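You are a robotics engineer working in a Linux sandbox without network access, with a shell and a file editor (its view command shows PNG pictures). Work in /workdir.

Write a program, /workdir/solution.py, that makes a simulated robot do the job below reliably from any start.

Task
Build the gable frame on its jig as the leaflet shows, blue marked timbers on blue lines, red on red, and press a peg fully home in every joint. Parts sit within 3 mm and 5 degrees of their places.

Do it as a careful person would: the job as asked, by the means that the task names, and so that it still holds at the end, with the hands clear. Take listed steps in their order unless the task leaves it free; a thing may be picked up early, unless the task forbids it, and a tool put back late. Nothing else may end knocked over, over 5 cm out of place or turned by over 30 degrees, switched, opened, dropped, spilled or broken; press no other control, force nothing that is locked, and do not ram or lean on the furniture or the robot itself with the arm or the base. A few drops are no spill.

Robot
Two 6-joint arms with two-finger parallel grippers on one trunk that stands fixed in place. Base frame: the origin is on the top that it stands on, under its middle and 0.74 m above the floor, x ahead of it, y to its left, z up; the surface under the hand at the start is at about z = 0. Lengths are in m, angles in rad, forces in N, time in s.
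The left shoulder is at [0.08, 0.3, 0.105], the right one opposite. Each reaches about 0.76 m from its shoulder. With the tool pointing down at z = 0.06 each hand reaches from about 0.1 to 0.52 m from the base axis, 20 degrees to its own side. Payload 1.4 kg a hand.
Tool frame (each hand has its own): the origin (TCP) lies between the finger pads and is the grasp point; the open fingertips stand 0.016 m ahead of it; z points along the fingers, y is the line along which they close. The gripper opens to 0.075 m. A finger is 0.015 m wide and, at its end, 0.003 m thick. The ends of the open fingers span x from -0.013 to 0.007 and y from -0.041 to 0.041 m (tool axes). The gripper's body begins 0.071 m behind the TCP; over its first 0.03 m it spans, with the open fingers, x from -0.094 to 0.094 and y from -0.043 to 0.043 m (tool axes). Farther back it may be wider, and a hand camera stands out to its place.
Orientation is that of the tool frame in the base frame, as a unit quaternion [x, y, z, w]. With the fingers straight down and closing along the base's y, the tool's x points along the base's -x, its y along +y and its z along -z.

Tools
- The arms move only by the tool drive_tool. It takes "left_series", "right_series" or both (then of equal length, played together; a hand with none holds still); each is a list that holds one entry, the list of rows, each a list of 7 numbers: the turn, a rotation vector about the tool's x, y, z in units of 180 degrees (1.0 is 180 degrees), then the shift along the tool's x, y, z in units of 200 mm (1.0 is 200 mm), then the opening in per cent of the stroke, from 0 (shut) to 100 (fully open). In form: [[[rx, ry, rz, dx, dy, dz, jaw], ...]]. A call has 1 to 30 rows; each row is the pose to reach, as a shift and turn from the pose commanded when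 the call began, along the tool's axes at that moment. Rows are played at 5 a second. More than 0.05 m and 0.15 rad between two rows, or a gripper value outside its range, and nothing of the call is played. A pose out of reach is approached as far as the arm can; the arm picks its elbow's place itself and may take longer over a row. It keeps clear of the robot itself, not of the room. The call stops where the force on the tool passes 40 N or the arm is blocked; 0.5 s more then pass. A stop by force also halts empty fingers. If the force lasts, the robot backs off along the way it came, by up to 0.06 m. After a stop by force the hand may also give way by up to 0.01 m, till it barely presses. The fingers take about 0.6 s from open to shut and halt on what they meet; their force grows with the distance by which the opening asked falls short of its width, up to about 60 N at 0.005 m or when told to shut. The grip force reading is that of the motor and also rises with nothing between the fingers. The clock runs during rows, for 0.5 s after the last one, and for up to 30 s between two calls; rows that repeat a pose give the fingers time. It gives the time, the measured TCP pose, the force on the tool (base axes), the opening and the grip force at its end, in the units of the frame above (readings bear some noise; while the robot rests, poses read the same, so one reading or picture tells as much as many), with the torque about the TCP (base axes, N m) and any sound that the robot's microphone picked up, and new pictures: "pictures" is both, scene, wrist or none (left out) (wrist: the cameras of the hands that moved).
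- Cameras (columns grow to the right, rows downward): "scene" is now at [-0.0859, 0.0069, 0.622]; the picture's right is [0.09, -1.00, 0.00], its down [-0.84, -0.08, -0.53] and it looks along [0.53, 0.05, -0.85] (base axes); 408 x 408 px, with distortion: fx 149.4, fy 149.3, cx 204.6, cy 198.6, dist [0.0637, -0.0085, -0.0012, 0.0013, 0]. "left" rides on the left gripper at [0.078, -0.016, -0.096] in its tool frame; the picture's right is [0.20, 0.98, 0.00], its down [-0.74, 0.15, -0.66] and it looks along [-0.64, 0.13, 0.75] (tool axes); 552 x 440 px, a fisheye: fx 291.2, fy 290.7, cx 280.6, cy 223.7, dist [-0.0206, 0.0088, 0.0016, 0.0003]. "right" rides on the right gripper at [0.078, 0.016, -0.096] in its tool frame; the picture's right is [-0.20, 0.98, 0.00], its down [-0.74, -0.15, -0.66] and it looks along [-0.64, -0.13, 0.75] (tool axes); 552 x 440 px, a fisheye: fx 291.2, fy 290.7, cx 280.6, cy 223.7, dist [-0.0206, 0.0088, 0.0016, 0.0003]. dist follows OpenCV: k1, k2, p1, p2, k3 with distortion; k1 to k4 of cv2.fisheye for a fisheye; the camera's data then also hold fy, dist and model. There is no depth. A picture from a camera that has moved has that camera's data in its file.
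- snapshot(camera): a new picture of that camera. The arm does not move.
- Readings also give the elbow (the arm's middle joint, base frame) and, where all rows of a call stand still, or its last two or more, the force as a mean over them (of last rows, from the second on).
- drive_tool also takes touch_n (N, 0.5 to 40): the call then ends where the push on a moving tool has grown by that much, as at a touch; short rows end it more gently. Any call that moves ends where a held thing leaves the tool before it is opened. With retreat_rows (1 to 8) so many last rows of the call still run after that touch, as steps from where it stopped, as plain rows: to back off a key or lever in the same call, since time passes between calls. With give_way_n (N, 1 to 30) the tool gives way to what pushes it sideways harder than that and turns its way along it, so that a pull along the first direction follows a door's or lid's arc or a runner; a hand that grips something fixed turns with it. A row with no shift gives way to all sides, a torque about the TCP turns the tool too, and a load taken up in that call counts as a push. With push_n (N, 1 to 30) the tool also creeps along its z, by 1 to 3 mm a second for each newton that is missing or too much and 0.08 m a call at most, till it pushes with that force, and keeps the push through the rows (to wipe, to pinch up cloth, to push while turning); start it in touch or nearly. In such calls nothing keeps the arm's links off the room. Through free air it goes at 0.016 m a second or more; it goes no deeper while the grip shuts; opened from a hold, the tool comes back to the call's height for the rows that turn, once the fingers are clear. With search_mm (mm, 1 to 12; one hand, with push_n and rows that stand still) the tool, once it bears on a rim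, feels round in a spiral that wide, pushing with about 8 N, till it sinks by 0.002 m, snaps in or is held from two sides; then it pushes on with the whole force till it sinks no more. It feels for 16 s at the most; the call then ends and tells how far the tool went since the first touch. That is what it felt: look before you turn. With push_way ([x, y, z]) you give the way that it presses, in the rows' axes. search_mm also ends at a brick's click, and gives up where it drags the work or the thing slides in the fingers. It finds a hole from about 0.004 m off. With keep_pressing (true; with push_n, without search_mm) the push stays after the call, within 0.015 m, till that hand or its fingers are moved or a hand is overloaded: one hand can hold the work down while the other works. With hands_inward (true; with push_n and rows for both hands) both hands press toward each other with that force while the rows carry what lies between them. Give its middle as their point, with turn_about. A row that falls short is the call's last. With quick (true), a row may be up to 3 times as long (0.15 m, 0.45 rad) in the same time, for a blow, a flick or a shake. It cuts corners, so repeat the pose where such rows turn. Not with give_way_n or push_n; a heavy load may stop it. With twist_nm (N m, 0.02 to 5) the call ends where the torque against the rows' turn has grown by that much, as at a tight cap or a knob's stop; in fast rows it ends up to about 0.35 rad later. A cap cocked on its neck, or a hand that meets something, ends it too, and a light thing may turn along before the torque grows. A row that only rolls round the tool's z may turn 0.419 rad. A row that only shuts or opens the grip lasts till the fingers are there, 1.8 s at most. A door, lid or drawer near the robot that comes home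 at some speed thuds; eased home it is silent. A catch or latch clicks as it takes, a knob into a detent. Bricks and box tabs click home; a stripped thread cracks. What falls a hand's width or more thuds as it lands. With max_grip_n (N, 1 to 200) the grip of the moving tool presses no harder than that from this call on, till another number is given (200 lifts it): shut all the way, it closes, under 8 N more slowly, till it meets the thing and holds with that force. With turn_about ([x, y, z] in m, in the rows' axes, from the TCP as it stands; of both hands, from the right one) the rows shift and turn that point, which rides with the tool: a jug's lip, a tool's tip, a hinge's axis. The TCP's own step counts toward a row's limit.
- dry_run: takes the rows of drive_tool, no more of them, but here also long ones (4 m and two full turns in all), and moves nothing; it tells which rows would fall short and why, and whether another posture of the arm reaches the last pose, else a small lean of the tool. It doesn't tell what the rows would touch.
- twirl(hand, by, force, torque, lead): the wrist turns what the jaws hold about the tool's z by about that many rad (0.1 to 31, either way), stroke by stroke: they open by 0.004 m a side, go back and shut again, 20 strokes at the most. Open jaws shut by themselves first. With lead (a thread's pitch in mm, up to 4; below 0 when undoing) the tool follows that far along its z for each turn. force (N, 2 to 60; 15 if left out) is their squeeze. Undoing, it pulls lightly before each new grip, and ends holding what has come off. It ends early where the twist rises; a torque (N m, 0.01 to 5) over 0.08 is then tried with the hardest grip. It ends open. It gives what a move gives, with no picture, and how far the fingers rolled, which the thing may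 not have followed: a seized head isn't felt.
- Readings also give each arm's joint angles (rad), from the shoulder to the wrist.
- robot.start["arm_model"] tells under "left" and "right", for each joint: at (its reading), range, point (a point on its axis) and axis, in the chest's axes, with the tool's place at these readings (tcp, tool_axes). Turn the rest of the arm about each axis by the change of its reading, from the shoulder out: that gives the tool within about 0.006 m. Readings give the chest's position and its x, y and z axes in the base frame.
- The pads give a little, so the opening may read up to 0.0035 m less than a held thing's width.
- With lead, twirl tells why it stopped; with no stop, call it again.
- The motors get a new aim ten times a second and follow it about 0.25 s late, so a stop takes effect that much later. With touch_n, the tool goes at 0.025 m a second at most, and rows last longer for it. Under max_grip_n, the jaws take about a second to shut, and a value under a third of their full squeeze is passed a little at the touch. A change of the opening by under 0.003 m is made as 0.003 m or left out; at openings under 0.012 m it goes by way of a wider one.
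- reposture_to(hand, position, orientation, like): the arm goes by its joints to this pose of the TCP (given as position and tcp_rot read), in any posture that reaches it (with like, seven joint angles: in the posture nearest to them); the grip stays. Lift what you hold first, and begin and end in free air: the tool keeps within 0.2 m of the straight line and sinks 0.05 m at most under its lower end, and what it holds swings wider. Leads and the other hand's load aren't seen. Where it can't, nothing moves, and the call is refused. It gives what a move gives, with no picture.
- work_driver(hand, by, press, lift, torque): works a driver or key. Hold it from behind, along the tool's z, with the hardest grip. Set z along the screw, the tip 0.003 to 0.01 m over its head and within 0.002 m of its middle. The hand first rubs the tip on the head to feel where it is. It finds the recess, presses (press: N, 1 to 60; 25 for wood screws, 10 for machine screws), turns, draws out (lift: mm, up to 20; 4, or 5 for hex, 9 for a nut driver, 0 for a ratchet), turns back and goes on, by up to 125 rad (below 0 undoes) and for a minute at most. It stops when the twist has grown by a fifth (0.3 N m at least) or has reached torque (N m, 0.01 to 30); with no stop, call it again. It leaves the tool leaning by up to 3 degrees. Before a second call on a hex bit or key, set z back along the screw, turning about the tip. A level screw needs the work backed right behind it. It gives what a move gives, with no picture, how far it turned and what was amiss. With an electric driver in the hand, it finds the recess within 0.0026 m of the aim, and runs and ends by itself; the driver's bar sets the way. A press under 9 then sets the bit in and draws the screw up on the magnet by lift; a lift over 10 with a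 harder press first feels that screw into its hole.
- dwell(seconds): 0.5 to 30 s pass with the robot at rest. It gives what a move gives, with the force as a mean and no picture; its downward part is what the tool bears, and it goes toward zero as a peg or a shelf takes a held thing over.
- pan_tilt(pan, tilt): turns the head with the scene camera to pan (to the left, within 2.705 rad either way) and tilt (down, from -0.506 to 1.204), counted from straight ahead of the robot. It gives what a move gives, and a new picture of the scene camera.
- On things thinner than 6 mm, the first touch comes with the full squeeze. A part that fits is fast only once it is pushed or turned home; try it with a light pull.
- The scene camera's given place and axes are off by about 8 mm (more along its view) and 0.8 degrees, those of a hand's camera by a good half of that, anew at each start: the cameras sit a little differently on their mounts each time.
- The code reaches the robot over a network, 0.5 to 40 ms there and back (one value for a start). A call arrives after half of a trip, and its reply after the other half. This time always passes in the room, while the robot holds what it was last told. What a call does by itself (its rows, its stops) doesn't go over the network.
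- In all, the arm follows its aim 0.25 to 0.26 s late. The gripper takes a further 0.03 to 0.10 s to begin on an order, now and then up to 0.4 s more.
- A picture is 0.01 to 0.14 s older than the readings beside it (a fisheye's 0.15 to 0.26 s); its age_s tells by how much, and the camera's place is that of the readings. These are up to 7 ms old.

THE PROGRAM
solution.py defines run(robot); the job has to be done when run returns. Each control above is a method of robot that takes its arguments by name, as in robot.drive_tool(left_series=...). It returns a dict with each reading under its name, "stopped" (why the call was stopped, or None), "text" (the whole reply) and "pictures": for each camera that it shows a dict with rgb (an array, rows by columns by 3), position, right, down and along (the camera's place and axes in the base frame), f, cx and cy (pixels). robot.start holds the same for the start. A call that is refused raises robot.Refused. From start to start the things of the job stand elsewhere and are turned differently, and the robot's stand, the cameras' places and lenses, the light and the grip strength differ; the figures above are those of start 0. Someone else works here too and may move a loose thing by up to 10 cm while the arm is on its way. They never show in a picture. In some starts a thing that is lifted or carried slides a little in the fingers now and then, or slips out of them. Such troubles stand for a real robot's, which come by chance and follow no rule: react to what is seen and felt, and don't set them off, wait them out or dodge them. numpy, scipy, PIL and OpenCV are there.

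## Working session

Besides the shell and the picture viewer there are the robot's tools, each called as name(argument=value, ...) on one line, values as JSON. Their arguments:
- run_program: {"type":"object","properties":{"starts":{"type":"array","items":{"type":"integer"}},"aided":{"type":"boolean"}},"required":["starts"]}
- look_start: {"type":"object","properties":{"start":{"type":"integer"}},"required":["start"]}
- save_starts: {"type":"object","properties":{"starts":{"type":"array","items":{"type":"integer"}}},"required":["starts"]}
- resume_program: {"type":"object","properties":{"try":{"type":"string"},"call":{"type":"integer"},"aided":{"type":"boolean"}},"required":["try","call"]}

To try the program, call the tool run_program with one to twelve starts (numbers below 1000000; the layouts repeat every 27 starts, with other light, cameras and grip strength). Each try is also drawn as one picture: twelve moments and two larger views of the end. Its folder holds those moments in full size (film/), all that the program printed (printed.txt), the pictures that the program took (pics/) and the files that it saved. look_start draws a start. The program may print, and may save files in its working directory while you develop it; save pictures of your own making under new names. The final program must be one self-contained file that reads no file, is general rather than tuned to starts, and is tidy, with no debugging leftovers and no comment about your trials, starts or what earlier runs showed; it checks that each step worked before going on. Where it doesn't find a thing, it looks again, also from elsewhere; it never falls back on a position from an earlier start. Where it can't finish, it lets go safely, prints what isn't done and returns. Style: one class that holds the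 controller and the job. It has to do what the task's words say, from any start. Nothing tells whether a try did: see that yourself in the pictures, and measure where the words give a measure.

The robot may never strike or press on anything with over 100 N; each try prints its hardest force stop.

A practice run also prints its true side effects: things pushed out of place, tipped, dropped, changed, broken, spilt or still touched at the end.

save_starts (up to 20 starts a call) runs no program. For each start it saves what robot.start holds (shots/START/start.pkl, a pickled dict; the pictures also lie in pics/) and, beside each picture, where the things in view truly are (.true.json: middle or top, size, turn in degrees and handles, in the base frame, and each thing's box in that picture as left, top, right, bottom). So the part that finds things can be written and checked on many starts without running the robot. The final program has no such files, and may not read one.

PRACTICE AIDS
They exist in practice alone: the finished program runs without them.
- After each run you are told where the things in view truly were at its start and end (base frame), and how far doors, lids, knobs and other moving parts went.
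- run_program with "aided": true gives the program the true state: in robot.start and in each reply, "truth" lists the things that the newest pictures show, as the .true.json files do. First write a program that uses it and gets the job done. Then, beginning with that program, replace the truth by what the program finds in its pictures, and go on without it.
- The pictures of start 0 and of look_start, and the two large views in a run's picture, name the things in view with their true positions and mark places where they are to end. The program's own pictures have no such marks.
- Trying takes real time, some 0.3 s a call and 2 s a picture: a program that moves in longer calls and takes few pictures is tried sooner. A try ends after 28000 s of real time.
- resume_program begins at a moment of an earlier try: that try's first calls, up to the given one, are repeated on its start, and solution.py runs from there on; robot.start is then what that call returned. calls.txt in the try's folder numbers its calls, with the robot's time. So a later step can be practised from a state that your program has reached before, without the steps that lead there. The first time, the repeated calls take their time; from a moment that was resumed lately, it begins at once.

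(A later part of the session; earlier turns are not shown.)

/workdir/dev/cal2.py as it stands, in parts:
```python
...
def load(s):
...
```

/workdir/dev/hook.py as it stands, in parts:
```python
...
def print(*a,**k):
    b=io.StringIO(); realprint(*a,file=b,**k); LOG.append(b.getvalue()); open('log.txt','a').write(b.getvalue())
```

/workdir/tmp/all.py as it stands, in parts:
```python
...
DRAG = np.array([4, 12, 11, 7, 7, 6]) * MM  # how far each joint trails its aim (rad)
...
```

```bash
cd /workdir; cat src/a_geometry.py | sed -n 95,247p
```

```text
    return np.c_[ring, np.full(len(ring), z)]


def outside(corners, points):
    """About how far points lie outside a convex polygon, seen from above; negative within it."""
    along = unit(np.roll(corners, -1, 0) - corners)
    normals = np.c_[along[:, 1], -along[:, 0]]
    return (points[..., :2] @ normals.T - (corners * normals).sum(1)).max(-1)


def grid(*axes):
    """All combinations of the values, as one flat array for each axis."""
    return np.reshape(np.meshgrid(*axes, indexing="ij"), (len(axes), -1))


def offspring(rows, count, scale, rng):
    """The rows, followed by so many scattered copies of each: one round of a random search."""
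    copies = np.repeat(rows, count, 0)
    return np.vstack([rows, copies + scale * rng.normal(size=copies.shape)])


def eased(length):
    """Shares of a way that is so many full steps long, with a soft start and a softer end."""
    count = int(np.ceil(length + min(1.5 * length, 2.2) + 1e-6))
    steps = np.minimum(1, np.minimum(0.5 * np.arange(1, count + 1), 0.15 * 2.0**np.arange(count)[::-1]))
    return np.cumsum(steps) / steps.sum()


inv = np.linalg.inv


# -------------------------------------------------------------------------------------- arms

SIDE = {"left": 1, "right": -1}
LOWER = np.array([-2.5, -1.53, 0.5, -1.5359, -1.5359, -2.059])  # the elbow is never let straight
UPPER = np.array([2.5, 2.05, 3.05, 1.5359, 1.5359, 2.059])
JOINT_AXES = (Z, Y, Y, Y, Z, Z)
SHOULDER, UPPER_ARM, FOREARM, ELBOW_RISE, WRIST = 0.02, 0.264, 0.245, 0.06, 0.074
FLANGE = shift(0.044, 0, 0.1663)
STROKE, FINGERTIP = 0.075, 0.016
STIFFNESS = np.array([80, 80, 80, 10, 10, 10])  # of the joints' servos (N m per rad)
DOWN = spin(Y, np.pi)
# Sections of a finger in the tool frame (mm): z, from x, to x, thickness.
FINGER = ((16, -8, 6, 3), (-8, -18, 7, 9), (-50, -47, 8, 31), (-66, -58, 8, 31))
# The gripper's body: its outline in the tool's x and z, and half its width.
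BODY, BODY_HALF = np.array([(14, -66), (-96, -53), (-96, -110), (14, -110)]) * MM, 48 * MM
FOOT_PLATE = np.array([0.036, 0.1, 0.01])  # half the size of the plate that an arm stands on


def arm_base(hand):
    return np.array([0.06, 0.3 * SIDE[hand], 0.105])


def body_gap(points):
    """Least distance of each set of points from the head's pole, the arms' feet and the plates under those."""
    off_plate = np.abs(np.abs(points) - (*arm_base("left")[:2], 0.048))
    gaps = [norm(points[..., :2]) - 0.075, norm(off_plate[..., :2]) - 0.06, norm(np.maximum(off_plate - FOOT_PLATE, 0))]
    return np.minimum.reduce(gaps).min(-1)


def links(hand, q):
    """The frames of the six joints and of the tool."""
    q = np.moveaxis(q, -1, 0)
    steps = (shift(*arm_base(hand)) @ spin(Z, q[0]),
             shift(SHOULDER) @ spin(Y, q[1]),
             shift(z=UPPER_ARM) @ spin(Y, q[2] - np.pi / 2),
             shift(FOREARM, 0, ELBOW_RISE) @ spin(Y, q[3]),
             shift(WRIST) @ spin(Z, q[4]),
             spin(Y, np.pi / 2) @ spin(Z, q[5]),
             FLANGE)
    return list(itertools.accumulate(steps, np.matmul))


def forward(hand, q):
    return links(hand, q)[-1]


def inverse(hand, tool):
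    """Joint angles for a tool pose; NaN where the arm is too short."""
    wrist = place(tool @ inv(FLANGE)) - arm_base(hand)
    yaw = np.arctan2(wrist[..., 1], wrist[..., 0])
    local = spin(Z, -yaw) @ tool
    bend = np.arcsin(np.clip(local[..., 1, 2], -1, 1))
    pitch = np.arctan2(-local[..., 2, 2], local[..., 0, 2])
    out = norm(wrist[..., :2]) - SHOULDER - WRIST * np.cos(pitch)
    up = wrist[..., 2] + WRIST * np.sin(pitch)
    span, fore = np.hypot(out, up), np.hypot(FOREARM, ELBOW_RISE)
    with np.errstate(invalid="ignore"):
        lift = np.arctan2(out, up) - np.arccos((UPPER_ARM**2 + span**2 - fore**2) / (2 * UPPER_ARM * span))
        elbow = np.arccos((span**2 - UPPER_ARM**2 - fore**2) / (2 * UPPER_ARM * fore))
    elbow = elbow + np.arctan2(ELBOW_RISE, FOREARM)
    roll = heading(spin(Y, -np.pi / 2) @ spin(Z, -bend) @ spin(Y, -pitch) @ local)
    return np.stack([yaw, lift, elbow, pitch - lift - elbow + np.pi / 2, bend, roll], -1)


def slack(q):
    """How far the joints are from their limits; negative where the pose is out of reach."""
    return np.nan_to_num(np.minimum(q - LOWER, UPPER - q).min(-1), nan=-1.0)


def jacobian(hand, q, pivot):
    """Twist about the pivot for each joint, as columns."""
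    frames = links(hand, q)
    axes = np.stack([frame[..., :3, axis] for frame, axis in zip(frames, JOINT_AXES)], -2)
    levers = pivot[..., None, :] - np.stack([place(frame) for frame in frames[:6]], -2)
    return np.swapaxes(np.concatenate([axes, np.cross(axes, levers)], -1), -1, -2)


def strain(hand, q, point, force):
    """How far the aims must lie beyond the joints for a point of the tool to press with this force."""
    return force @ jacobian(hand, q, apply(forward(hand, q), point[None])[0])[3:] / STIFFNESS


def gravity_torque(hand, q):
    """Rough torque of the arm's own weight on each joint, which makes the links sag."""
    frames = links(hand, q)
    torque = 0.0
    for last, centre, mass in ((1, (0, 0, 0.13), 1.4), (2, (0.12, 0, 0.03), 1.0),
                               (3, (0.05, 0, 0), 0.7), (5, (0, 0, 0.07), 0.75)):
        lift = jacobian(hand, q, place(frames[last] @ shift(*centre)))[..., 5, :]
        torque = torque - 9.81 * mass * lift * (np.arange(6) <= last)
    return torque


def upright(hand, position, pitch=0.0, roll=0.0, lean=0.0):
    """A tool pose that points down, then is pitched away from its arm, leaned and rolled."""
    position = np.asarray(position, float)
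    out = position - arm_base(hand)
    return (shift(*np.moveaxis(position, -1, 0)) @ spin(Z, np.arctan2(out[..., 1], out[..., 0]))
            @ spin(Y, -np.asarray(pitch)) @ spin(X, lean) @ DOWN @ spin(Z, roll))


def finger_points(openings):
    """Close-set points on the fingers at these openings and on the body's underside, in the tool frame."""
    z, x0, x1, thick = (np.interp([16, 12, 8, 3, -2, -8, -15, -23, -34], [s[0] for s in FINGER[::-1]], column) * MM
                        for column in np.transpose(FINGER[::-1]))
    points = [np.stack(np.broadcast_arrays(np.linspace(x0, x1, 6), side * (opening / 2 + out * thick), z), -1)
              for opening in openings for side in (-1, 1) for out in (0, 1)]
    underside = [around(BODY, y, 7)[:8, [X, Z, Y]] for y in np.linspace(-BODY_HALF, BODY_HALF, 9)]
    return np.vstack([np.reshape(points, (-1, 3)), *underside])


def gripper_solids(opening):
    """The fingers and the gripper's body in the tool frame, each as two rings of points."""
    def ring(z, x0, x1, y0, y1):
        return around(np.array([(x0, y0), (x1, y0), (x1, y1), (x0, y1)]) * MM, z * MM, 3)

    solids = [np.vstack([around(BODY, y, 3)[:, [X, Z, Y]] for y in (-BODY_HALF, BODY_HALF)])]
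    for side in (-1, 1):
        rings = [ring(z, x0, x1, side * opening / MM / 2, side * (opening / MM / 2 + thick))
                 for z, x0, x1, thick in FINGER]
        solids += [np.vstack(pair) for pair in zip(rings, rings[1:])]
    return solids
```

```bash
cd /workdir; cat > tmp/t120.py <<'E'
exec(open('dev/lib.py').read())
run='043_start46'
for f in sorted(glob.glob(f'runs/{run}/v/*.pkl')):
    n=int(f[-8:-4])
    if 684<=n<=755:
        d=pickle.load(open(f,'rb'))
        print(n,d['hand'],d['q'],((d['aim']-d['q'])*1e3).round(0),d['who'][-3:])
E
python3 tmp/t120.py
```

```text
686 left [-0.425  0.693  0.969  1.019 -0.053 -0.109] [  6.  10.  36. -13.  12.   0.] ['travel', 'look', 'drive']
687 left [-0.419  0.677  1.056  0.945 -0.053 -0.103] [  5.  -1.  31. -11.  17.   6.] ['move', 'follow', 'drive']
688 left [-0.427  0.683  1.073  0.941 -0.043 -0.103] [ -0.  20.  36. -14.  13.   8.] ['move', 'follow', 'drive']
689 left [-0.427  0.695  1.078  0.942 -0.059 -0.102] [ -0.  14.  38. -18.   1.   9.] ['move', 'follow', 'drive']
692 left [-0.429  0.692  1.081  0.93  -0.056 -0.108] [  1.   3.  22. -11.   6.   4.] ['enter_hole', 'ease', 'drive']
693 left [-0.428  0.696  0.962  1.017 -0.071 -0.114] [ -1.  13.  32. -10.   6.  -1.] ['move', 'follow', 'drive']
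694 left [-0.429  0.67   1.064  0.948 -0.055 -0.108] [  0. -13.  47. -20.  12.   7.] ['move', 'follow', 'drive']
695 left [-0.427  0.664  1.109  0.928 -0.045 -0.11 ] [  3.  -8.  41. -16.  11.  14.] ['move', 'follow', 'drive']
698 left [-0.428  0.674  1.102  0.929 -0.056 -0.103] [ 0.  4. 27. -9.  4.  3.] ['enter_hole', 'ease', 'drive']
699 left [-0.429  0.68   0.983  1.017 -0.064 -0.112] [  1.  11.  33. -12.  -0.   2.] ['move', 'follow', 'drive']
700 left [-0.428  0.648  1.093  0.942 -0.053 -0.11 ] [  1.  -5.  32. -14.  12.   9.] ['move', 'follow', 'drive']
701 left [-0.428  0.653  1.109  0.932 -0.046 -0.103] [  1.  14.  41. -15.  13.   8.] ['move', 'follow', 'drive']
702 left [-0.427  0.654  1.121  0.944 -0.045 -0.11 ] [ 0. 16. 36. -2. 13.  2.] ['move', 'follow', 'drive']
703 left [-0.426  0.665  1.062  0.943 -0.045 -0.111] [ -1.   7.  41. -16.  13.   9.] ['move', 'follow', 'drive']
706 left [-0.429  0.64   1.163  0.921 -0.06  -0.106] [-2.  5. 19. -8.  6.  2.] ['enter_hole', 'ease', 'drive']
707 left [-0.426  0.634  1.067  0.999 -0.071 -0.114] [ 2. -4. 15. -3.  3.  2.] ['move', 'follow', 'drive']
708 left [-0.426  0.668  1.065  0.948 -0.054 -0.111] [  3.  19.  40. -20.  13.  12.] ['move', 'follow', 'drive']
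709 left [-0.425  0.677  1.097  0.929 -0.048 -0.1  ] [  4.  18.  40. -16.  16.  10.] ['move', 'follow', 'drive']
710 left [-0.424  0.673  1.103  0.948 -0.045 -0.111] [  4. -12.  36.  -7.  17.  -1.] ['move', 'follow', 'drive']
711 left [-0.422  0.668  1.052  0.948 -0.04  -0.107] [  4. -10.  36. -22.  12.   7.] ['move', 'follow', 'drive']
714 left [-0.422  0.688  1.076  0.912 -0.062 -0.102] [  2.   4.  38. -12.   4.   4.] ['enter_hole', 'ease', 'drive']
715 left [-0.424  0.695  0.954  0.999 -0.074 -0.111] [ -2.  12.  33. -10.   3.   2.] ['move', 'follow', 'drive']
716 left [-0.428  0.651  1.081  0.949 -0.057 -0.107] [ -3. -12.  47. -19.  15.   6.] ['move', 'follow', 'drive']
717 left [-0.43   0.643  1.135  0.924 -0.048 -0.105] [-4. -5. 33. -9. 17.  5.] ['move', 'follow', 'drive']
718 left [-0.426  0.645  1.087  0.946 -0.044 -0.106] [ 1. 18. 21. -4. 17.  6.] ['move', 'follow', 'drive']
719 left [-0.429  0.648  1.098  0.939 -0.045 -0.107] [  4.  23.  30. -10.   3.   8.] ['move', 'follow', 'drive']
722 left [-0.431  0.641  1.155  0.918 -0.049 -0.104] [ 2.  6. 25. -5.  5.  1.] ['enter_hole', 'ease', 'drive']
723 left [-0.434  0.639  1.051  0.996 -0.064 -0.106] [-1. 17. 21. -3.  6.  2.] ['move', 'follow', 'drive']
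724 left [-0.43   0.651  1.088  0.946 -0.053 -0.106] [  5.  20.  37. -15.  12.  10.] ['move', 'follow', 'drive']
725 left [-0.427  0.657  1.114  0.937 -0.05  -0.105] [  6.  18.  40. -19.  17.   9.] ['move', 'follow', 'drive']
726 left [-0.421  0.653  1.116  0.939 -0.044 -0.108] [  3. -13.  42. -23.  17.  -1.] ['move', 'follow', 'drive']
727 left [-0.426  0.653  1.115  0.936 -0.041 -0.105] [ -4. -15.  45. -25.  14.   6.] ['move', 'follow', 'drive']
730 left [-0.428  0.645  1.16   0.898 -0.052 -0.106] [-0.  5. 18. -5.  3.  2.] ['enter_hole', 'ease', 'drive']
731 left [-0.427  0.64   1.039  0.989 -0.062 -0.109] [ -0.  -5.  39. -17.   1.  -3.] ['move', 'follow', 'drive']
732 left [-0.428  0.665  1.069  0.945 -0.055 -0.104] [ -0.  19.  40. -17.  13.   7.] ['move', 'follow', 'drive']
733 left [-0.428  0.671  1.103  0.933 -0.048 -0.103] [ -0.  20.  41. -19.  15.   6.] ['move', 'follow', 'drive']
736 left [-0.431  0.679  1.088  0.941 -0.049 -0.104] [  2.   4.  35. -20.   6.   3.] ['enter_hole', 'ease', 'drive']
737 left [-0.435  0.688  0.963  1.032 -0.058 -0.116] [ -0.   9.  39. -15.  -0.   5.] ['move', 'follow', 'drive']
738 left [-0.428  0.652  1.086  0.947 -0.055 -0.109] [  3. -10.  40. -17.  13.   7.] ['move', 'follow', 'drive']
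739 left [-0.427  0.653  1.124  0.93  -0.045 -0.106] [  6.  14.  33. -13.  14.   9.] ['move', 'follow', 'drive']
740 left [-0.425  0.658  1.064  0.96  -0.046 -0.105] [  6.  10.  43. -20.  16.   8.] ['move', 'follow', 'drive']
741 left [-0.423  0.651  1.083  0.945 -0.041 -0.103] [  5.  -9.  41. -16.  12.   6.] ['move', 'follow', 'drive']
744 left [-0.424  0.657  1.151  0.901 -0.06  -0.102] [ 0.  2. 14. -4.  5.  1.] ['enter_hole', 'ease', 'drive']
745 left [-0.425  0.655  1.059  0.967 -0.07  -0.107] [ 1. 16. 11.  7.  2. -1.] ['move', 'follow', 'drive']
746 left [-0.429  0.674  1.07   0.941 -0.054 -0.105] [ -2.  19.  33. -15.  13.   6.] ['move', 'follow', 'drive']
747 left [-0.43   0.679  1.096  0.93  -0.049 -0.105] [ -1.  16.  34. -12.  15.   8.] ['move', 'follow', 'drive']
748 left [-0.429  0.673  1.098  0.942 -0.045 -0.105] [  5. -12.  35. -10.  15.  11.] ['move', 'follow', 'drive']
749 left [-0.425  0.663  1.105  0.943 -0.055 -0.104] [  4.  -5.  30. -16.  -0.  11.] ['move', 'follow', 'drive']
752 left [-0.424  0.708  1.097  0.918 -0.053 -0.102] [  1.  -2.  35. -20.   4.   4.] ['enter_hole', 'ease', 'drive']
754 left [-0.427  0.75   1.03   0.969 -0.049 -0.101] [  2.  -5.  43. -22.   3.   2.] ['press_peg', 'ease', 'drive']
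```

```bash
cd /workdir; cat > tmp/t121.py <<'E'
exec(open('dev/lib.py').read())
run='043_start46'
for f in sorted(glob.glob(f'runs/{run}/v/*.pkl')):
    n=int(f[-8:-4])
    if 605<=n<=686 or n>752:
        d=pickle.load(open(f,'rb'))
        if d['hand']=='left': print(n,d['hand'],d['q'],((d['aim']-d['q'])*1e3).round(0),d['who'][-4:-1])
E
python3 tmp/t121.py; sed -n 640,650p runs/043_start46/calls.txt | cut -c1-250; grep -n "def persist" -A45 src/*.py | cut -d- -f3- | cut -c1-130; grep -h "   ! " runs/04[0-3]*/log.txt | sed 's/[0-9.]\+/N/g' | cut -c1-160 | sort | uniq -c | sort -rn | head -20
```

```text
607 left [-1.043 -0.477  2.424  0.381 -0.294  1.419] [ -2.   9.  10. -17.   4.  -9.] ['hand_over', 'move', 'follow']
614 left [-0.325  0.088  1.836  0.928 -0.05  -0.106] [ 3. 14. -9.  2.  5. -7.] ['enter_hole', 'travel', 'look']
615 left [-0.325  0.106  1.884  0.869 -0.052 -0.105] [  6.   5.  14. -10.  -9.   8.] ['correct', 'move', 'follow']
616 left [-0.322  0.096  1.894  0.863 -0.053 -0.104] [  6. -12.   7.  -8.  -8.  10.] ['correct', 'move', 'follow']
617 left [-0.324  0.09   1.889  0.869 -0.049 -0.096] [ -0.  -8. -14.   6.   6.   3.] ['correct', 'move', 'follow']
620 left [-0.326  0.09   1.919  0.838 -0.046 -0.099] [-1.  3.  5.  2.  4. -0.] ['place_peg', 'enter_hole', 'ease']
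621 left [-0.326  0.075  1.863  0.907 -0.045 -0.098] [ 6. -7. -9.  1. -9.  5.] ['enter_hole', 'move', 'follow']
622 left [-0.325  0.099  1.893  0.864 -0.048 -0.107] [  5.  13.   7.  -8. -11.  -4.] ['correct', 'move', 'follow']
623 left [-0.325  0.105  1.885  0.861 -0.05  -0.104] [  7.   6.  -8.  -6. -11.   7.] ['correct', 'move', 'follow']
624 left [-0.322  0.101  1.89   0.865 -0.058 -0.103] [  4. -17.  12.   5.  -5.   8.] ['correct', 'move', 'follow']
625 left [-0.329  0.095  1.881  0.864 -0.045 -0.103] [  2. -16.  -1.  -9.   2.   8.] ['correct', 'move', 'follow']
628 left [-0.331  0.12   1.932  0.809 -0.042 -0.112] [0. 1. 4. 6. 1. 3.] ['place_peg', 'enter_hole', 'ease']
630 left [-0.334  0.135  1.945  0.786 -0.034 -0.112] [3. 6. 5. 7. 1. 4.] ['place_peg', 'press_peg', 'ease']
633 left [-0.332  0.105  1.776  0.986 -0.035 -0.11 ] [  2. -13.  -8.   5.   0.   4.] ['lift', 'move', 'follow']
644 left [-0.902 -0.449  2.415  0.398 -0.531  1.53 ] [ -4.   5.  11. -14.   5. -11.] ['hand_over', 'move', 'follow']
654 left [-1.091  0.144  1.608  1.324 -0.059  1.403] [-6. 22.  5. 10.  0. -4.] ['survey', 'travel', 'look']
656 left [-1.286  0.254  1.477  1.35  -0.047  0.655] [ -6.  18.   2.   9. -11. -10.] ['survey', 'travel', 'look']
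679 left [-0.901 -0.472  2.404  0.402 -0.526  1.533] [ -7.   9.  25.  -3.   4. -16.] ['hand_over', 'move', 'follow']
686 left [-0.425  0.693  0.969  1.019 -0.053 -0.109] [  6.  10.  36. -13.  12.   0.] ['enter_hole', 'travel', 'look']
754 left [-0.427  0.75   1.03   0.969 -0.049 -0.101] [  2.  -5.  43. -22.   3.   2.] ['place_peg', 'press_peg', 'ease']
760 left [-0.437  0.801  0.97   1.017 -0.022 -0.098] [-0. -0.  1. -0.  0. -0.] ['place_peg', 'press_peg', 'ease']
763 left [-0.435  0.854  0.675  1.255 -0.024 -0.097] [ -1.  13. -16.  13.   2.  -1.] ['lift', 'move', 'follow']
765 left [-0.518  0.718  0.812  1.434 -0.064 -0.06 ] [ -3.   3. -31.  25.  -8.   7.] ['survey', 'travel', 'look']
767 left [-0.625  0.488  1.201  1.269 -0.044  1.434] [-4. -9. -2.  1.  1.  6.] ['survey', 'travel', 'look']
640 1407.4 s drive_tool
641 1410.6 s drive_tool
642 1411.5 s drive_tool
643 1417.7 s drive_tool
644 1419.6 s drive_tool
645 1421.6 s drive_tool
646 1423.1 s drive_tool
647 1423.8 s drive_tool
648 1425.1 s drive_tool
649 1425.9 s reposture_to
650 1427.2 s drive_tool
src/g_grasp.py:205:    def persist(self, step, *arguments, tries=20):
        """Does a step of the job, and again after clearing up what went wrong."""
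        for attempt in range(tries):
            try:
                if attempt:
                    self.recover()
                return step(*arguments)
            except (Trouble, self.robot.Refused) as trouble:
                print('TROUBLE', trouble, self.robot.n); dump(self, f'trouble{self.robot.n}.pkl')
                reason = trouble
        raise Trouble(reason)
     25    ! N drive_tool None ["right hand out of reach, approached as far as the arm can: row N (row N: the arm would meet the robot's body; short by N m and N rad)"]
      5    ! N drive_tool stopped in row N (left hand): the held thing left the tool; the commanded pose is now the measured one []
      4    ! N drive_tool stopped in row N (left hand): the arm was blocked; the commanded pose is now the measured one []
      1    ! N drive_tool stopped in row N (right hand): the force on the tool passed its limit at N N (the readings are from after the stop); the commanded pose is now
      1    ! N drive_tool stopped in row N (right hand): the arm was blocked; the commanded pose is now the measured one []
      1    ! N drive_tool stopped in row N (right hand): the arm was blocked (forearm on something outside); the commanded pose is now the measured one []
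      1    ! N drive_tool None ['right hand out of reach, approached as far as the arm can: row N (row N: joint N at its end (N is at the shoulder); short by N m and N 
      1    ! N drive_tool None ["left hand out of reach, approached as far as the arm can: row N (row N: the arm would meet the robot's body; short by N m and N rad)"]
```

```bash
cd /workdir; cat > tmp/t122.py <<'E'
exec(open('dev/lib.py').read())
for run in sorted(glob.glob('runs/043_*')):
    out=[]
    for f in sorted(glob.glob(f'{run}/v/*.pkl')):
        d=pickle.load(open(f,'rb'))
        if 'ease' in d['who'] or 'travel' in d['who']:
            e=np.abs(d['aim']-d['q'])/DRAG
            out.append((e[:4].max(),d['n'],d['hand'][0],round(d['q'][2],2)))
    out.sort(reverse=True)
    print(run,len(out),np.percentile([o[0] for o in out],[50,90]),[(round(o[0],1),*o[1:]) for o in out[:5]])
E
python3 tmp/t122.py | sed 's/np.float64//g'; cat src/g_grasp.py
```

```text
runs/043_start27 117 [1.235 1.889] [((7.7), 83, 'l', (0.68)), ((7.2), 208, 'l', (0.7)), ((2.5), 150, 'r', (1.28)), ((2.3), 438, 'r', (1.99)), ((2.3), 46, 'r', (1.87))]
runs/043_start28 171 [1.385 2.269] [((6.9), 735, 'r', (0.72)), ((3.3), 73, 'l', (0.98)), ((3.2), 77, 'l', (2.12)), ((3.0), 760, 'l', (0.69)), ((3.0), 507, 'r', (0.65))]
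runs/043_start30 124 [1.276 1.956] [((2.6), 470, 'r', (2.02)), ((2.6), 599, 'l', (1.2)), ((2.5), 83, 'l', (2.0)), ((2.5), 80, 'l', (2.02)), ((2.4), 164, 'l', (1.41))]
runs/043_start33 216 [1.526 2.581] [((5.4), 723, 'l', (0.62)), ((4.8), 715, 'l', (1.95)), ((4.0), 757, 'r', (2.09)), ((3.7), 782, 'l', (2.11)), ((3.6), 502, 'l', (1.99))]
runs/043_start38 127 [1.302 1.97 ] [((3.7), 75, 'l', (0.65)), ((2.7), 228, 'r', (2.34)), ((2.7), 497, 'r', (0.92)), ((2.3), 204, 'l', (1.47)), ((2.2), 87, 'l', (1.86))]
runs/043_start41 139 [1.241 2.027] [((2.9), 42, 'r', (2.15)), ((2.7), 330, 'l', (0.91)), ((2.7), 50, 'r', (0.86)), ((2.5), 231, 'l', (0.65)), ((2.5), 247, 'l', (0.65))]
runs/043_start42 141 [1.348 1.977] [((4.7), 69, 'l', (2.02)), ((3.7), 50, 'r', (0.72)), ((2.8), 44, 'r', (0.75)), ((2.6), 58, 'r', (0.81)), ((2.5), 716, 'l', (1.09))]
runs/043_start46 149 [1.316 2.294] [((4.8), 378, 'r', (2.37)), ((3.9), 754, 'l', (1.03)), ((3.6), 765, 'l', (0.81)), ((3.4), 714, 'l', (1.08)), ((3.3), 686, 'l', (0.97))]

    # ---- choosing grips

    def widened(self, but):
        """The relief of all other things, widened by one millimetre after another."""
        reliefs = [self.relief(self.things(but))]
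        for step in range(7):
            reliefs.append(cv2.dilate(reliefs[-1], cv2.getStructuringElement(1 - step % 2, (3, 3))))
        return reliefs

    def costs(self, arm, tools, openings, reliefs):
        """How awkward each tool pose is, for the joints and for the room round the fingers; endless if it cannot be."""
        if len(tools) > 1 and tools.size > 50000:
            return np.concatenate([self.costs(arm, half, openings, reliefs) for half in np.array_split(tools, 2)])
        q, hull = self.joints(arm, tools), np.vstack([finger_points(openings), place(arm.mount) + (0.02, 0, 0.01)])
        free = np.minimum(slack(q), slack(self.joints(arm, shift(z=APPROACH) @ tools)))
        able = (free > 0.03) & (place(tools @ inv(FLANGE))[..., 2] > WRIST_FLOOR)
        points, costs = apply(tools[able], hull), np.full(free.shape, np.inf)
        column, row = np.moveaxis(cell(points), -1, 0)
        margin = sum((relief[row, column] * MM < points[..., 2] + MM).all(-1) for relief in reliefs) - 1.0
        margin = np.minimum(margin, (self.room(points) + 8 * MM) / MM)
        costs[able] = np.where(margin >= 0, 16 / np.maximum(margin, 0.8)**2 + 0.15 / free[able], np.inf)
        able &= (costs < np.inf) & (body_gap(tools[..., None, :3, 3]) < 0.17)
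        costs[able] += (np.maximum(0.035 - body_gap(apply(forward(arm.hand, q[able]), hull)), 0) / (5 * MM))**2
        for failed in self.failed_grips:
            alike = norm(tools[..., :3, :3] - failed[:3, :3]).max(-1) < 0.35
            costs += 6 * alike * (norm(place(tools) - place(failed)) < 0.02)
        return costs

    def pushers(self, ground, middle):
        """Poses of the shut fingers for pushing a thing from the origin along x, their costs, and their run-ups."""
        turn, tilt, lean, aside, gap, high = self.rng.triangular(-1, 0, 1, (6, 1200))
        turn, aside, gap = 1.6 * turn, 0.012 * aside, 0.03 * np.abs(gap)
        tools = (spin(Z, turn + np.pi * (np.arange(len(turn)) + 0.5)) @ DOWN @ spin(X, lean) @ spin(Y, tilt)
                 @ shift(MM, 0, -FINGERTIP))
        lowest = apply(tools, np.vstack(gripper_solids(0)[1:]))[..., 2].min(1)
        z = ground + MM + 2 * np.abs(high) * max(middle - ground - 4 * MM, 0)
        costs = 6 * np.sin(turn)**2 + 4 * tilt**2 + 8 * lean**2 + (aside / (6 * MM))**2 + 60 * gap
        return shift(-0.012 - gap, aside, z - lowest) @ tools, costs, gap

    def or_push(self, plan, reliefs, grip_cost):
        """The plan for a grip or, if that is awkward, for a push to a pose whose grip_cost is lower."""
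        if plan.cost < AWKWARD:
            return plan
        thing, plans, core = plan.thing, [plan], keel(plan.thing)
        body, middle, with_thing = np.vstack(solids(thing, thing.pose)), core.mean(0), self.widened(None)
        tools, styles, gaps = self.pushers(height(reliefs[0], core).min(), middle[2])
        frame = cv2.dilate(self.relief([other for other in self.things() if other.seated]), np.ones((7, 7), np.uint8))
        wary = [np.maximum(relief, frame * (frame * MM > BOARD_TOP + PIN_HEIGHT + MM)) for relief in reliefs]
        if thing.name == "peg":
            courses = grid(heading(self.jig) + np.arange(16) * np.pi / 8, [0.042]).T
        else:
            courses = grid(heading(thing.pose) + np.arange(4) * np.pi / 2, (0.04, 0.07, 0.11)).T
        for (angle, length), arm in itertools.product(courses, self.arms):
            way = length * spin(Z, angle)[:3, 0]
            swept = core + np.multiply.outer(np.linspace(0.2, 1, 9), way)[:, None]
            radii = norm([middle, middle + way] - arm_base(arm.hand))
            barred = (height(reliefs[0], swept) > swept[..., 2] + MM).any() or self.room(body + way) < -5 * MM
            if barred or radii[0] > REACH:
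                continue
            starts = shift(*middle[:2]) @ spin(Z, angle) @ shift(((body - middle) @ unit(way)).min()) @ tools
            runs = np.outer(length + 0.006 + gaps, unit(way))
            costs = styles + np.maximum(self.costs(arm, starts, [0], with_thing),
                                        self.costs(arm, shift(*runs.T) @ starts, [0], wary))
            few = np.argsort(costs)[:20]
            strokes = shift(*np.multiply.outer(runs[few].T, np.linspace(0, 1, 18))) @ starts[few, None]
            costs = np.maximum(costs[few], styles[few] + self.costs(arm, strokes, [0], wary).max(1))
            cost = 6 + costs.min() + min(grip_cost(shift(*way) @ thing.pose), AWKWARD) + 30 * length
            cost += 60 * np.diff(np.abs(radii - 0.35))[0]
            best = few[costs.argmin()]
            plans.append(Plan(cost, thing, arm, inv(thing.pose) @ starts[best], way=runs[best]))
        return min(plans, key=lambda plan: plan.cost)

    def feasible(self, plan):
        if np.isinf(plan.cost):
            self.lose(plan.thing, place(plan.thing.pose))
            raise Trouble(f"no grip suits the {plan.thing.name}")
        return plan

    def free_spots(self, thing, reliefs, lying=np.eye(4)):
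        """Poses within reach of both arms at which the thing would lie on level ground, clear of all else."""
        x, y, turn = grid(np.arange(-0.24, 0.16, 0.03), np.arange(-0.43, 0.35, 0.035), np.arange(16) * np.pi / 8)
        poses, body = self.jig @ shift(x, y) @ spin(Z, turn), np.vstack(solids(thing, lying))
        poses = level(poses, self.ground(place(poses)) - body[:, 2].min())
        points = apply(poses, body)
        clear = height(reliefs[-1], points).max(-1) < points[..., 2].min(-1) + MM
        borne = height(reliefs[0], points).min(-1) > points[..., 2].min(-1) - MM
        if thing.name == "peg":
            clear &= np.min([self.seat_gap(timber, points) for timber in self.timbers.values()], 0) > 0.02
        return poses[clear & borne & (self.room(points) > 0.015)] @ lying

    def seat_gap(self, timber, points):
        """How far each set of points stays from a timber's seat."""
        return outside(timber.outline, apply(inv(self.jig @ timber.seat), points)).min(-1)

    # ---- gripping and letting go

    def reach_for(self, arm, tool, up=(0, 0, 1)):
        """Takes the open hand to a view from over a grip, which counts as failed until it has held something."""
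        self.park(self.other(arm))
        self.failed_grips.append(tool)
        arm.opening = 0.06
        return self.travel(arm, shift(*np.multiply(up, APPROACH)) @ tool, look=True)

    def push(self, plan):
        """Pushes a thing along with the shut fingers."""
        arm, tool = plan.arm, plan.thing.pose @ plan.tool
        self.reach_for(arm, tool)
        self.lose(plan.thing, place(plan.thing.pose) + 0.7 * plan.way)
        self.descend(arm, self.set_opening(arm, 0, look=True), tool, 0.006)
        self.move(arm, shift(*plan.way) @ self.tool(arm, arm.want), pace=0.006)
        self.move(arm, shift(*(0, 0, APPROACH) - 0.015 * unit(plan.way)) @ self.tool(arm, arm.want), pace=0.01)

    def shut(self, arm, width):
        """Closes the fingers; tells whether they hold something of this width."""
        with contextlib.suppress(Trouble):
            self.set_opening(arm, 0)
        return max(width - 5 * MM, 4 * MM) < arm.width < max(width, 2 * HEAD_RADIUS) + 3 * MM

    def grasp(self, arm, thing, grip, width):
        """Closes the fingers on a thing that is to sit in them as the grip says."""
        if not self.shut(arm, width):
            self.let_go(arm, max(width, arm.width) + 12 * MM)
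            raise Trouble(f"the fingers missed the {thing.name}")
        self.lose(thing, place(self.tool(arm)))
        arm.held, arm.grip, self.stirred = thing, grip, None
        self.failed_grips.pop()

    def lift(self, arm, **options):
        return self.move(arm, shift(z=APPROACH) @ self.tool(arm, arm.want), pace=0.01, **options)

    def let_go(self, arm, opening, **options):
        """Opens the fingers and lifts them straight off."""
        self.ease(arm)
        self.set_opening(arm, opening)
        arm.held = None
        return self.lift(arm, **options)

    @staticmethod
    def check_hold(arm):
        if arm.width < 3 * MM:
            raise Trouble(f"the {arm.held.name} slipped out")

    def measure_grip(self, view, doubt):
        """Measures how the held timber sits in the fingers; doubt is how far it may have slid (m)."""
        arm, tool, fits = view.arm, self.view_tool(view), []
        self.check_hold(arm)
        cov = spread([0.006, 12 * doubt, 0.006], [doubt, 0.7 * MM, doubt], tool)
        tilt, along, deep = grid((0, -0.12, 0.12), (0, -7, 7, -14, 14), (0, 5, -5))
        for start in shift(along * MM, 0, deep * MM) @ spin(Y, tilt):
            fits.append(fit_thing(view, arm.held, tool @ start @ arm.grip, cov, place(tool)))
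            if fits[0].share > 0.76:
                break
        fit = max(fits, key=lambda fit: fit.evidence)
        if fit.share < 0.5:
            raise Trouble(f"the {arm.held.name} is not to be seen in the fingers")
        arm.grip = inv(tool) @ fit.pose
        return view

    def lay_down(self, arm, pose):
        """Lays the held thing down at a pose."""
        thing = arm.held
        thing.joint = None
        self.park(self.other(arm))
        view = self.travel(arm, shift(z=APPROACH) @ pose @ inv(arm.grip), look=True)
        self.check_hold(arm)
        if thing.name != "peg":
            with contextlib.suppress(Trouble):
                self.measure_grip(view, 2 * MM)
        self.steer(arm, view, shift(z=-MM) @ pose @ inv(arm.grip), pace=0.008)
        self.let_go(arm, arm.width + 12 * MM)
        thing.pose = pose
        if thing.name == "peg":
            self.pegs.append(thing)

    def set_aside(self, arm):
        """Lays the held thing down at the nearest free spot that its grip allows."""
        thing, reliefs = arm.held, self.widened(arm.held)
        leans = spin(Y, np.pi / 2 + np.array([0, 0.5, 1.0])) if thing.name == "peg" else [np.eye(4)]
        for drop, lying in itertools.product((0, 5 * MM, 12 * MM), leans):
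            poses = self.free_spots(thing, reliefs, lying)
            costs = self.costs(arm, shift(z=drop) @ poses @ inv(arm.grip), [arm.width + 12 * MM], reliefs)
            if costs.min(initial=np.inf) < np.inf:
                return self.lay_down(arm, poses[(costs + 10 * norm(place(poses) - place(self.tool(arm)))).argmin()])
        self.move(arm, shift(z=self.under_floor(arm) - 0.018) @ self.tool(arm))
        self.lose(thing, place(self.tool(arm)))
        self.let_go(arm, arm.width + 12 * MM)

    def recover(self):
        """Brings both hands back to being empty and clear of the table."""
        for arm in self.arms:
            self.set_opening(arm, arm.opening)
            if arm.held is not None and arm.width < 3 * MM:
                self.lose(arm.held, place(self.tool(arm)))
                arm.held = None
            if arm.held is not None and arm.held.name == "peg" and arm.held.joint:
                if (self.tool(arm) @ arm.grip)[2, 3] < self.home(arm.held.joint)[2, 3] + SHANK - 4 * MM:
                    self.leave_peg(arm)  # pulling at it would lift its timber
            if self.under_floor(arm) > 0:
                self.rise(arm, self.under_floor(arm))
        for arm in self.arms:
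            if arm.held is not None:
                self.set_aside(arm)

    def persist(self, step, *arguments, tries=20):
        """Does a step of the job, and again after clearing up what went wrong."""
        for attempt in range(tries):
            try:
                if attempt:
                    self.recover()
                return step(*arguments)
            except (Trouble, self.robot.Refused) as trouble:
                print('TROUBLE', trouble, self.robot.n); dump(self, f'trouble{self.robot.n}.pkl')
                reason = trouble
        raise Trouble(reason)
```

```bash
cd /workdir; cat src/f_survey.py
```

```text
    # ---- finding things

    def table_spots(self, arm):
        """A grid over the arm's side of the table."""
        spots = grid(np.arange(0.0, 0.72, 0.02), np.arange(-0.52, 0.68, 0.02), [0.01]).T
        own = (spots[:, 1] - self.jig[1, 3]) * SIDE[arm.hand] > 0
        return spots[own & (self.room(spots[:, None]) > -0.01) & (norm(spots - arm_base(arm.hand)) < REACH)]

    def survey(self, arm, spots, most=12, passes=1):
        """Yields views that show each spot so many times, from as few places as will do, and new ones each time."""
        self.park(self.other(arm))
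        arm.opening = STROKE
        azimuth, radius, roll = grid(np.arange(-2.0, 2.01, 0.25), np.arange(0.18, 0.6, 0.06), (0, -0.8, 0.8, -1.6, 1.6))
        places = arm_base(arm.hand) + np.c_[radius * np.cos(azimuth), radius * np.sin(azimuth), 0 * radius + 0.025]
        places[:, :2] += self.rng.uniform(-0.03, 0.03, 2)
        tools = upright(arm.hand, places[:, None], np.arange(0, 0.8, 0.15), roll[:, None])
        able = self.reachable(arm, tools, self.hull(arm), 0.08)
        x, y = places[:, :1], places[:, 1:2] * SIDE[arm.hand]
        able &= (x > 0.03) & (y > -0.1) & (y < 0.62)
        tools = tools[np.arange(len(tools)), able.argmax(1)][able.any(1)]
        blind = SimpleNamespace(picture=arm.lens, pose=self.mount(arm))
        blind.free = cv2.erode(self.free_pixels(blind, np.eye(4), STROKE), np.ones((15, 15), np.uint8))
        eyes = place(tools @ blind.pose)[:, None]
        covers = visible(blind, apply(inv(tools), spots)) & (steepness(eyes, spots) > 0.72)
        wanted = np.full(len(spots), passes)
        for _ in range(most):
            gain = covers @ np.maximum(wanted, 0)
            if gain.max() <= 0.004 * len(spots):
                return
            best = (gain / (1 + 0.08 * norm(self.joints(arm, tools) - arm.want))).argmax()
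            yield self.travel(arm, tools[best], look=True)
            wanted = wanted - covers[best]
            covers &= norm(eyes - eyes[best]) > 0.1 * (passes > 1)

    def ground(self, points):
        """Height of the jig or the table under these points."""
        return BOARD_TOP * (outside(BOARD, (points[..., :2] - self.jig[:2, 3]) @ self.jig[:2, :2]) < 0)

    def locate_leaflet(self, views):
        """Finds where the leaflet stands behind the jig, which lets the hands come closer to it."""
        x, y, turn = grid(np.arange(0.195, 0.25, 0.003), np.arange(-0.06, 0.06, 0.003), np.linspace(-0.03, 0.03, 5))
        feet, edges = shift(x, y, -BOARD_TOP) @ spin(Z, turn), trace(LEAFLET, 0, WOOD)[::4]
        scores = sum(outline_score(view, edges[edges[:, 0] < 0.2], self.sheet(feet)) for view in views)
        print('leaflet', scores.max(), place(feet[scores.argmax()]))
        if scores.max() > 10:
            self.leaflet, self.leaflet_margin = feet[scores.argmax()], 8 * MM

    def detect(self, thing, views):
        """Updates the pose of a timber or the block from these views; tells whether they show it."""
        for view in views:
            view.keys = view.keys or find_keys(view)
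        poses = [] if thing.pose is None else [thing.pose[None]]
        for ground in (0, BOARD_TOP):
            guesses = guess_poses(views, thing, ground)
            poses.append(guesses[self.ground(place(guesses)) == ground])
        poses, fits = np.concatenate(poses), []
        taken = self.relief([other for other in self.woodwork if other is not thing])
        core = apply(poses, around(thing.outline * (0.9, 0.5), -thing.height, 24))
        poses = poses[(height(taken, core) < core[..., 2] + 5 * MM).all(1)]
        scores = np.array([outline_score(view, thing.edges[::3], poses) for view in views])
        for i in np.argsort(-np.sort(scores, 0)[-2:].sum(0))[:10]:
            for view in [views[j] for j in np.argsort(-scores[:, i])[:2] if scores[j, i] > 0]:
                fit = fit_thing(view, thing, poses[i], flat_spread(0.03, 4 * MM), radii=(5, 3, 2.5))
                if fit.share > 0.78 and recognised(view, thing, fit):
                    fits.append(fit)
        if fits:
            thing.pose = max(fits, key=lambda fit: fit.evidence).pose
        return bool(fits)

    @staticmethod
    def best_views(views, spot, most):
        """The views that show a spot most steeply."""
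        patch = spot + 3 * rim(0, 4)[:, :3]
        merits = [visible(view, patch).mean() * steepness(place(view.pose), spot) for view in views]
        return [views[i] for i in np.argsort(merits)[::-1][:most] if merits[i] > 0.5]

    def masked(self, views, prisms):
        """Copies of the views in which these prisms and the leaflet's pictures are hidden."""
        pictures = np.tile(apply(self.sheet(self.leaflet), around(np.maximum(LEAFLET, (0.03, -1)), 0)), (2, 1))
        return [SimpleNamespace(**{**vars(view), "free": hide(view, view.free, [pictures, *prisms])}) for view in views]

    def detect_pegs(self, views, near=None, radius=0.02):
        """The loose pegs that these views show, the clearest first; all of them, or those round a spot."""
        found, relief = [], self.relief(self.woodwork)
        views = self.masked(views, [solids(peg, peg.pose)[0] for peg in self.placed_pegs()])
        for hole in () if self.block.pose is None else apply(self.block.pose, self.block.holes):
            poses = shift(*(hole + np.outer(np.arange(0, 10, 2), [0, 0, MM])).T) @ DOWN
            scores = [peg_score(view, poses, HEAD_OUTLINE) for view in self.best_views(views, hole, 3)]
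            if scores and np.mean(scores, 0).max() > 0.5:
                found.append((1.0, poses[np.mean(scores, 0).argmax()]))
        spots = np.vstack([peg_spots(view) for view in views])
        spots = spots[(self.room(spots[:, None]) > -0.02) & on_table(spots)]
        spots = spots if near is None else np.vstack([near, spots[norm(spots - near) < radius]])
        for spot in spots[~np.triu(norm(spots[:, None] - spots) < 8 * MM, 1).any(0)]:
            chosen = self.best_views(views, spot, 4)
            if chosen:
                found.append(search_peg(chosen, spot, relief, self.rng))
        pegs = []
        for score, pose in sorted(found, key=lambda item: -item[0]):
            if score > FAINTLY and not any(overlap(pose, peg.pose) for peg in pegs + self.placed_pegs()):
                pegs.append(new_peg(pose, score))
        return pegs

    def placed_pegs(self):
        """The pegs that stand in joints, home or not."""
        return [peg for peg in self.pegs if peg.joint]

    def seated_pegs(self):
        return [peg for peg in self.pegs if peg.seated]

    def take_stock(self, passes=1):
        """Looks over both sides of the table, so many times, for the timbers, the block and the pegs."""
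        sides = [list(self.survey(arm, self.table_spots(arm), 12 * passes, passes)) for arm in (self.right, self.left)]
        self.locate_leaflet(sides[0] + sides[1])
        for thing in sorted(self.woodwork, key=lambda thing: -np.ptp(thing.outline[:, 0])):
            if not thing.seated:
                self.detect(thing, sides[0] + sides[1])
        self.pegs = self.placed_pegs()
        self.add_pegs(self.detect_pegs(sides[0]) + self.detect_pegs(sides[1]))

    def add_pegs(self, pegs):
        """Notes those of these pegs that are new; the faint ones only as long as any are missing."""
        for new in sorted(pegs, key=lambda peg: -peg.score):
            wanted = new.score > CLEARLY or len(self.pegs) < len(JOINTS)
            if wanted and not any(overlap(new.pose, peg.pose) for peg in self.pegs):
                self.pegs.append(new)

    def find(self, timber):
        """Looks for a timber where it was last seen, and then everywhere; tells whether it is the right way up."""
        last = place(self.jig) if timber.last_seen is None else timber.last_seen
        arms = sorted(self.arms, key=lambda arm: norm(arm_base(arm.hand) - last))
        for arm, spots, most in [(*self.patch(last, 0.16), 4)] + [(arm, self.table_spots(arm), 12) for arm in arms]:
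            views = []
            for view in self.survey(arm, spots, most):
                views.append(view)
                if self.detect(timber, views):
                    return True
            score, *spot = max((bar_spot(view, timber.length) for view in self.unexplained(views)), default=[0])
            print('  bar', self.robot.n, score, spot)
            if score > 0.3:
                upright_timber = self.size_up(timber, spot)
                if timber.pose is not None:
                    return upright_timber
        raise Trouble(f"the {timber.name} is not to be seen")

    def unexplained(self, views):
        """Copies of the views in which all known wood is hidden, and the strip of table behind the jig."""
        strip_of_table = apply(self.jig, around(BOARD * (0.07, 1) + (0.2, 0), -BOARD_TOP))
        known = [solids(thing, thing.pose)[0] for thing in self.woodwork if thing.pose is not None]
        return self.masked(views, [np.tile(strip_of_table, (2, 1)), *known])

    def size_up(self, timber, spot):
        """Looks from several sides at a timber that leans or has rolled over; tells whether its top face is up."""
        points = apply(shift(*spot[:2], 0.03) @ spin(Z, spot[2]), around(1.2 * timber.outline, 0))
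        arm = min(self.arms, key=lambda arm: norm(arm_base(arm.hand)[:2] - spot[:2]))
        views = list(self.survey(arm, points, 3, passes=3))
        if not views or self.detect(timber, views):
            return True
        score, middle = search_bar(self.unexplained(views), timber.length, spot, self.rng)
        print('  sized', self.robot.n, score, place(middle), middle[:3, 0])
        if score < 0.15:
            return False
        timber.pose = middle @ shift(z=HEIGHT / 2)
        turn, roll, along = grid((0, np.pi), np.linspace(-0.6, 0.6, 5), (0, -8 * MM, 8 * MM))
        poses, fits = middle @ shift(along) @ spin(Z, turn) @ spin(X, roll) @ shift(z=HEIGHT / 2), []
        for view, pose in itertools.product(views, poses):
            fit = fit_thing(view, timber, pose, spread([0.1, 0.03, 0.03], [5 * MM, 3 * MM, 4 * MM], pose))
            if fit.share > 0.75 and recognised(view, timber, fit):
                fits.append(fit)
        if fits:
            timber.pose = max(fits, key=lambda fit: fit.evidence).pose
        print('  fits', sorted((fit.count, round(fit.share, 2)) for fit in fits)[-4:], place(timber.pose @ shift(z=-0.01)), timber.pose[2, :2])
        return bool(fits)

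    def lose(self, thing, near):
        """Notes that a thing is no longer where it was thought to be."""
        thing.pose, thing.last_seen = None, near
        if thing.name == "peg":
            self.pegs, self.stirred = [peg for peg in self.pegs if peg is not thing], near

    def patch(self, spot, radius):
        """The arm that is nearest to a spot, and a grid over the table round it."""
        steps = np.arange(-radius, radius + MM, 0.02)
        nearest = min(self.arms, key=lambda arm: norm(arm_base(arm.hand) - spot))
        return nearest, spot * (1, 1, 0) + grid(steps, steps, [0.01]).T

    def look_round(self):
        """Looks from two sides for pegs round the spot where one was lost or disturbed."""
        if self.stirred is not None:
            spot, self.stirred = self.stirred * (1, 1, 0) + (0, 0, 0.01), None
            views = list(self.survey(*self.patch(spot, 0.04), 2, passes=2))
            self.add_pegs(self.detect_pegs(views, spot, 0.13) if views else [])

    @staticmethod
    def shows(view, thing, pose):
        """Whether a good part of a flat thing at this pose would be in plain view."""
        points = apply(pose, thing.edges[:, :3])
        return (visible(view, points) & (steepness(place(view.pose), points) > 0.6)).mean() > 0.4

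    def review(self, view):
        """Brings the loose things near the fingers up to date, since someone may have moved them."""
        spot = place(self.view_tool(view)) * (1, 1, 0)
        loose = [thing for thing in self.woodwork if not thing.seated]
        for thing in loose:
            if thing.pose is not None and self.shows(view, thing, thing.pose):
                fit = fit_thing(view, thing, thing.pose, flat_spread(0.03, 3 * MM))
                if fit.share < 0.5:
                    self.lose(thing, place(thing.pose))
                elif fit.share > 0.75:
                    thing.pose = fit.pose
        for thing in loose:
            if thing.pose is None and thing.last_seen is not None and norm(thing.last_seen - spot) < 0.25:
                self.detect(thing, [view])

    # ---- seeing the frame

    def frame_edges(self, view):
        """The edges that each seated timber shows beside the others."""
        seated = [timber for timber in self.timbers.values() if timber.seated]
        parts = {}
        for timber in seated:
            edges = exposed(view, timber, timber.pose)
            tops = apply(timber.pose, timber.holes[timber.holes[:, 2] == 0])
            beside = [outside(other.outline, apply(inv(other.pose), edges[:, :3])) > 2 * MM
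                      for other in seated if other is not timber]
            parts[timber.name] = edges[np.all(beside, 0) | (norm(edges[:, None, :3] - tops) < 5 * MM).any(1)]
        return parts

    def localise(self, view):
        """Corrects a view's pose by the jig's lines and the seated timbers, then their poses by the view."""
        covers = [solid for peg in self.pegs for solid in solids(peg, peg.pose)[:2 - peg.seated]]
        if view.arm.held is not None:
            covers += solids(view.arm.held, self.view_tool(view) @ view.arm.grip)
        free, lines, parts = hide(view, view.free, covers, 5), moved(self.jig, self.lines), self.frame_edges(view)
        bare = hide(view, free, [solids(t, t.pose)[0] for t in self.timbers.values() if t.pose is not None], 2)
        edges = np.vstack([lines[sample(bare, project(view, lines[:, :3])) > 0], *parts.values()])
        fit = fit_edges(view, edges, free, place(view.pose), 2 * view.cov + spread([0.002] * 3, [0.5 * MM] * 3))
        if fit.count < 25 or fit.share < 0.5:
            raise Trouble("the jig is not where it was")
        view.pose, view.fits = inv(fit.motion) @ view.pose, {}
        play = spread([1e-4, 1e-4, 0.006], [0.7 * MM, 0.7 * MM, 1e-5])
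        for name, edges in parts.items():
            timber = self.timbers[name]
            edges = edges[steepness(place(view.pose), edges[:, :3]) > 0.6]
            fit = view.fits[name] = fit_edges(view, edges, free, place(timber.pose), play, (6, 3, 2.5))
            if fit.count > 15:
                timber.pose = fit.motion @ timber.pose
        return view
```

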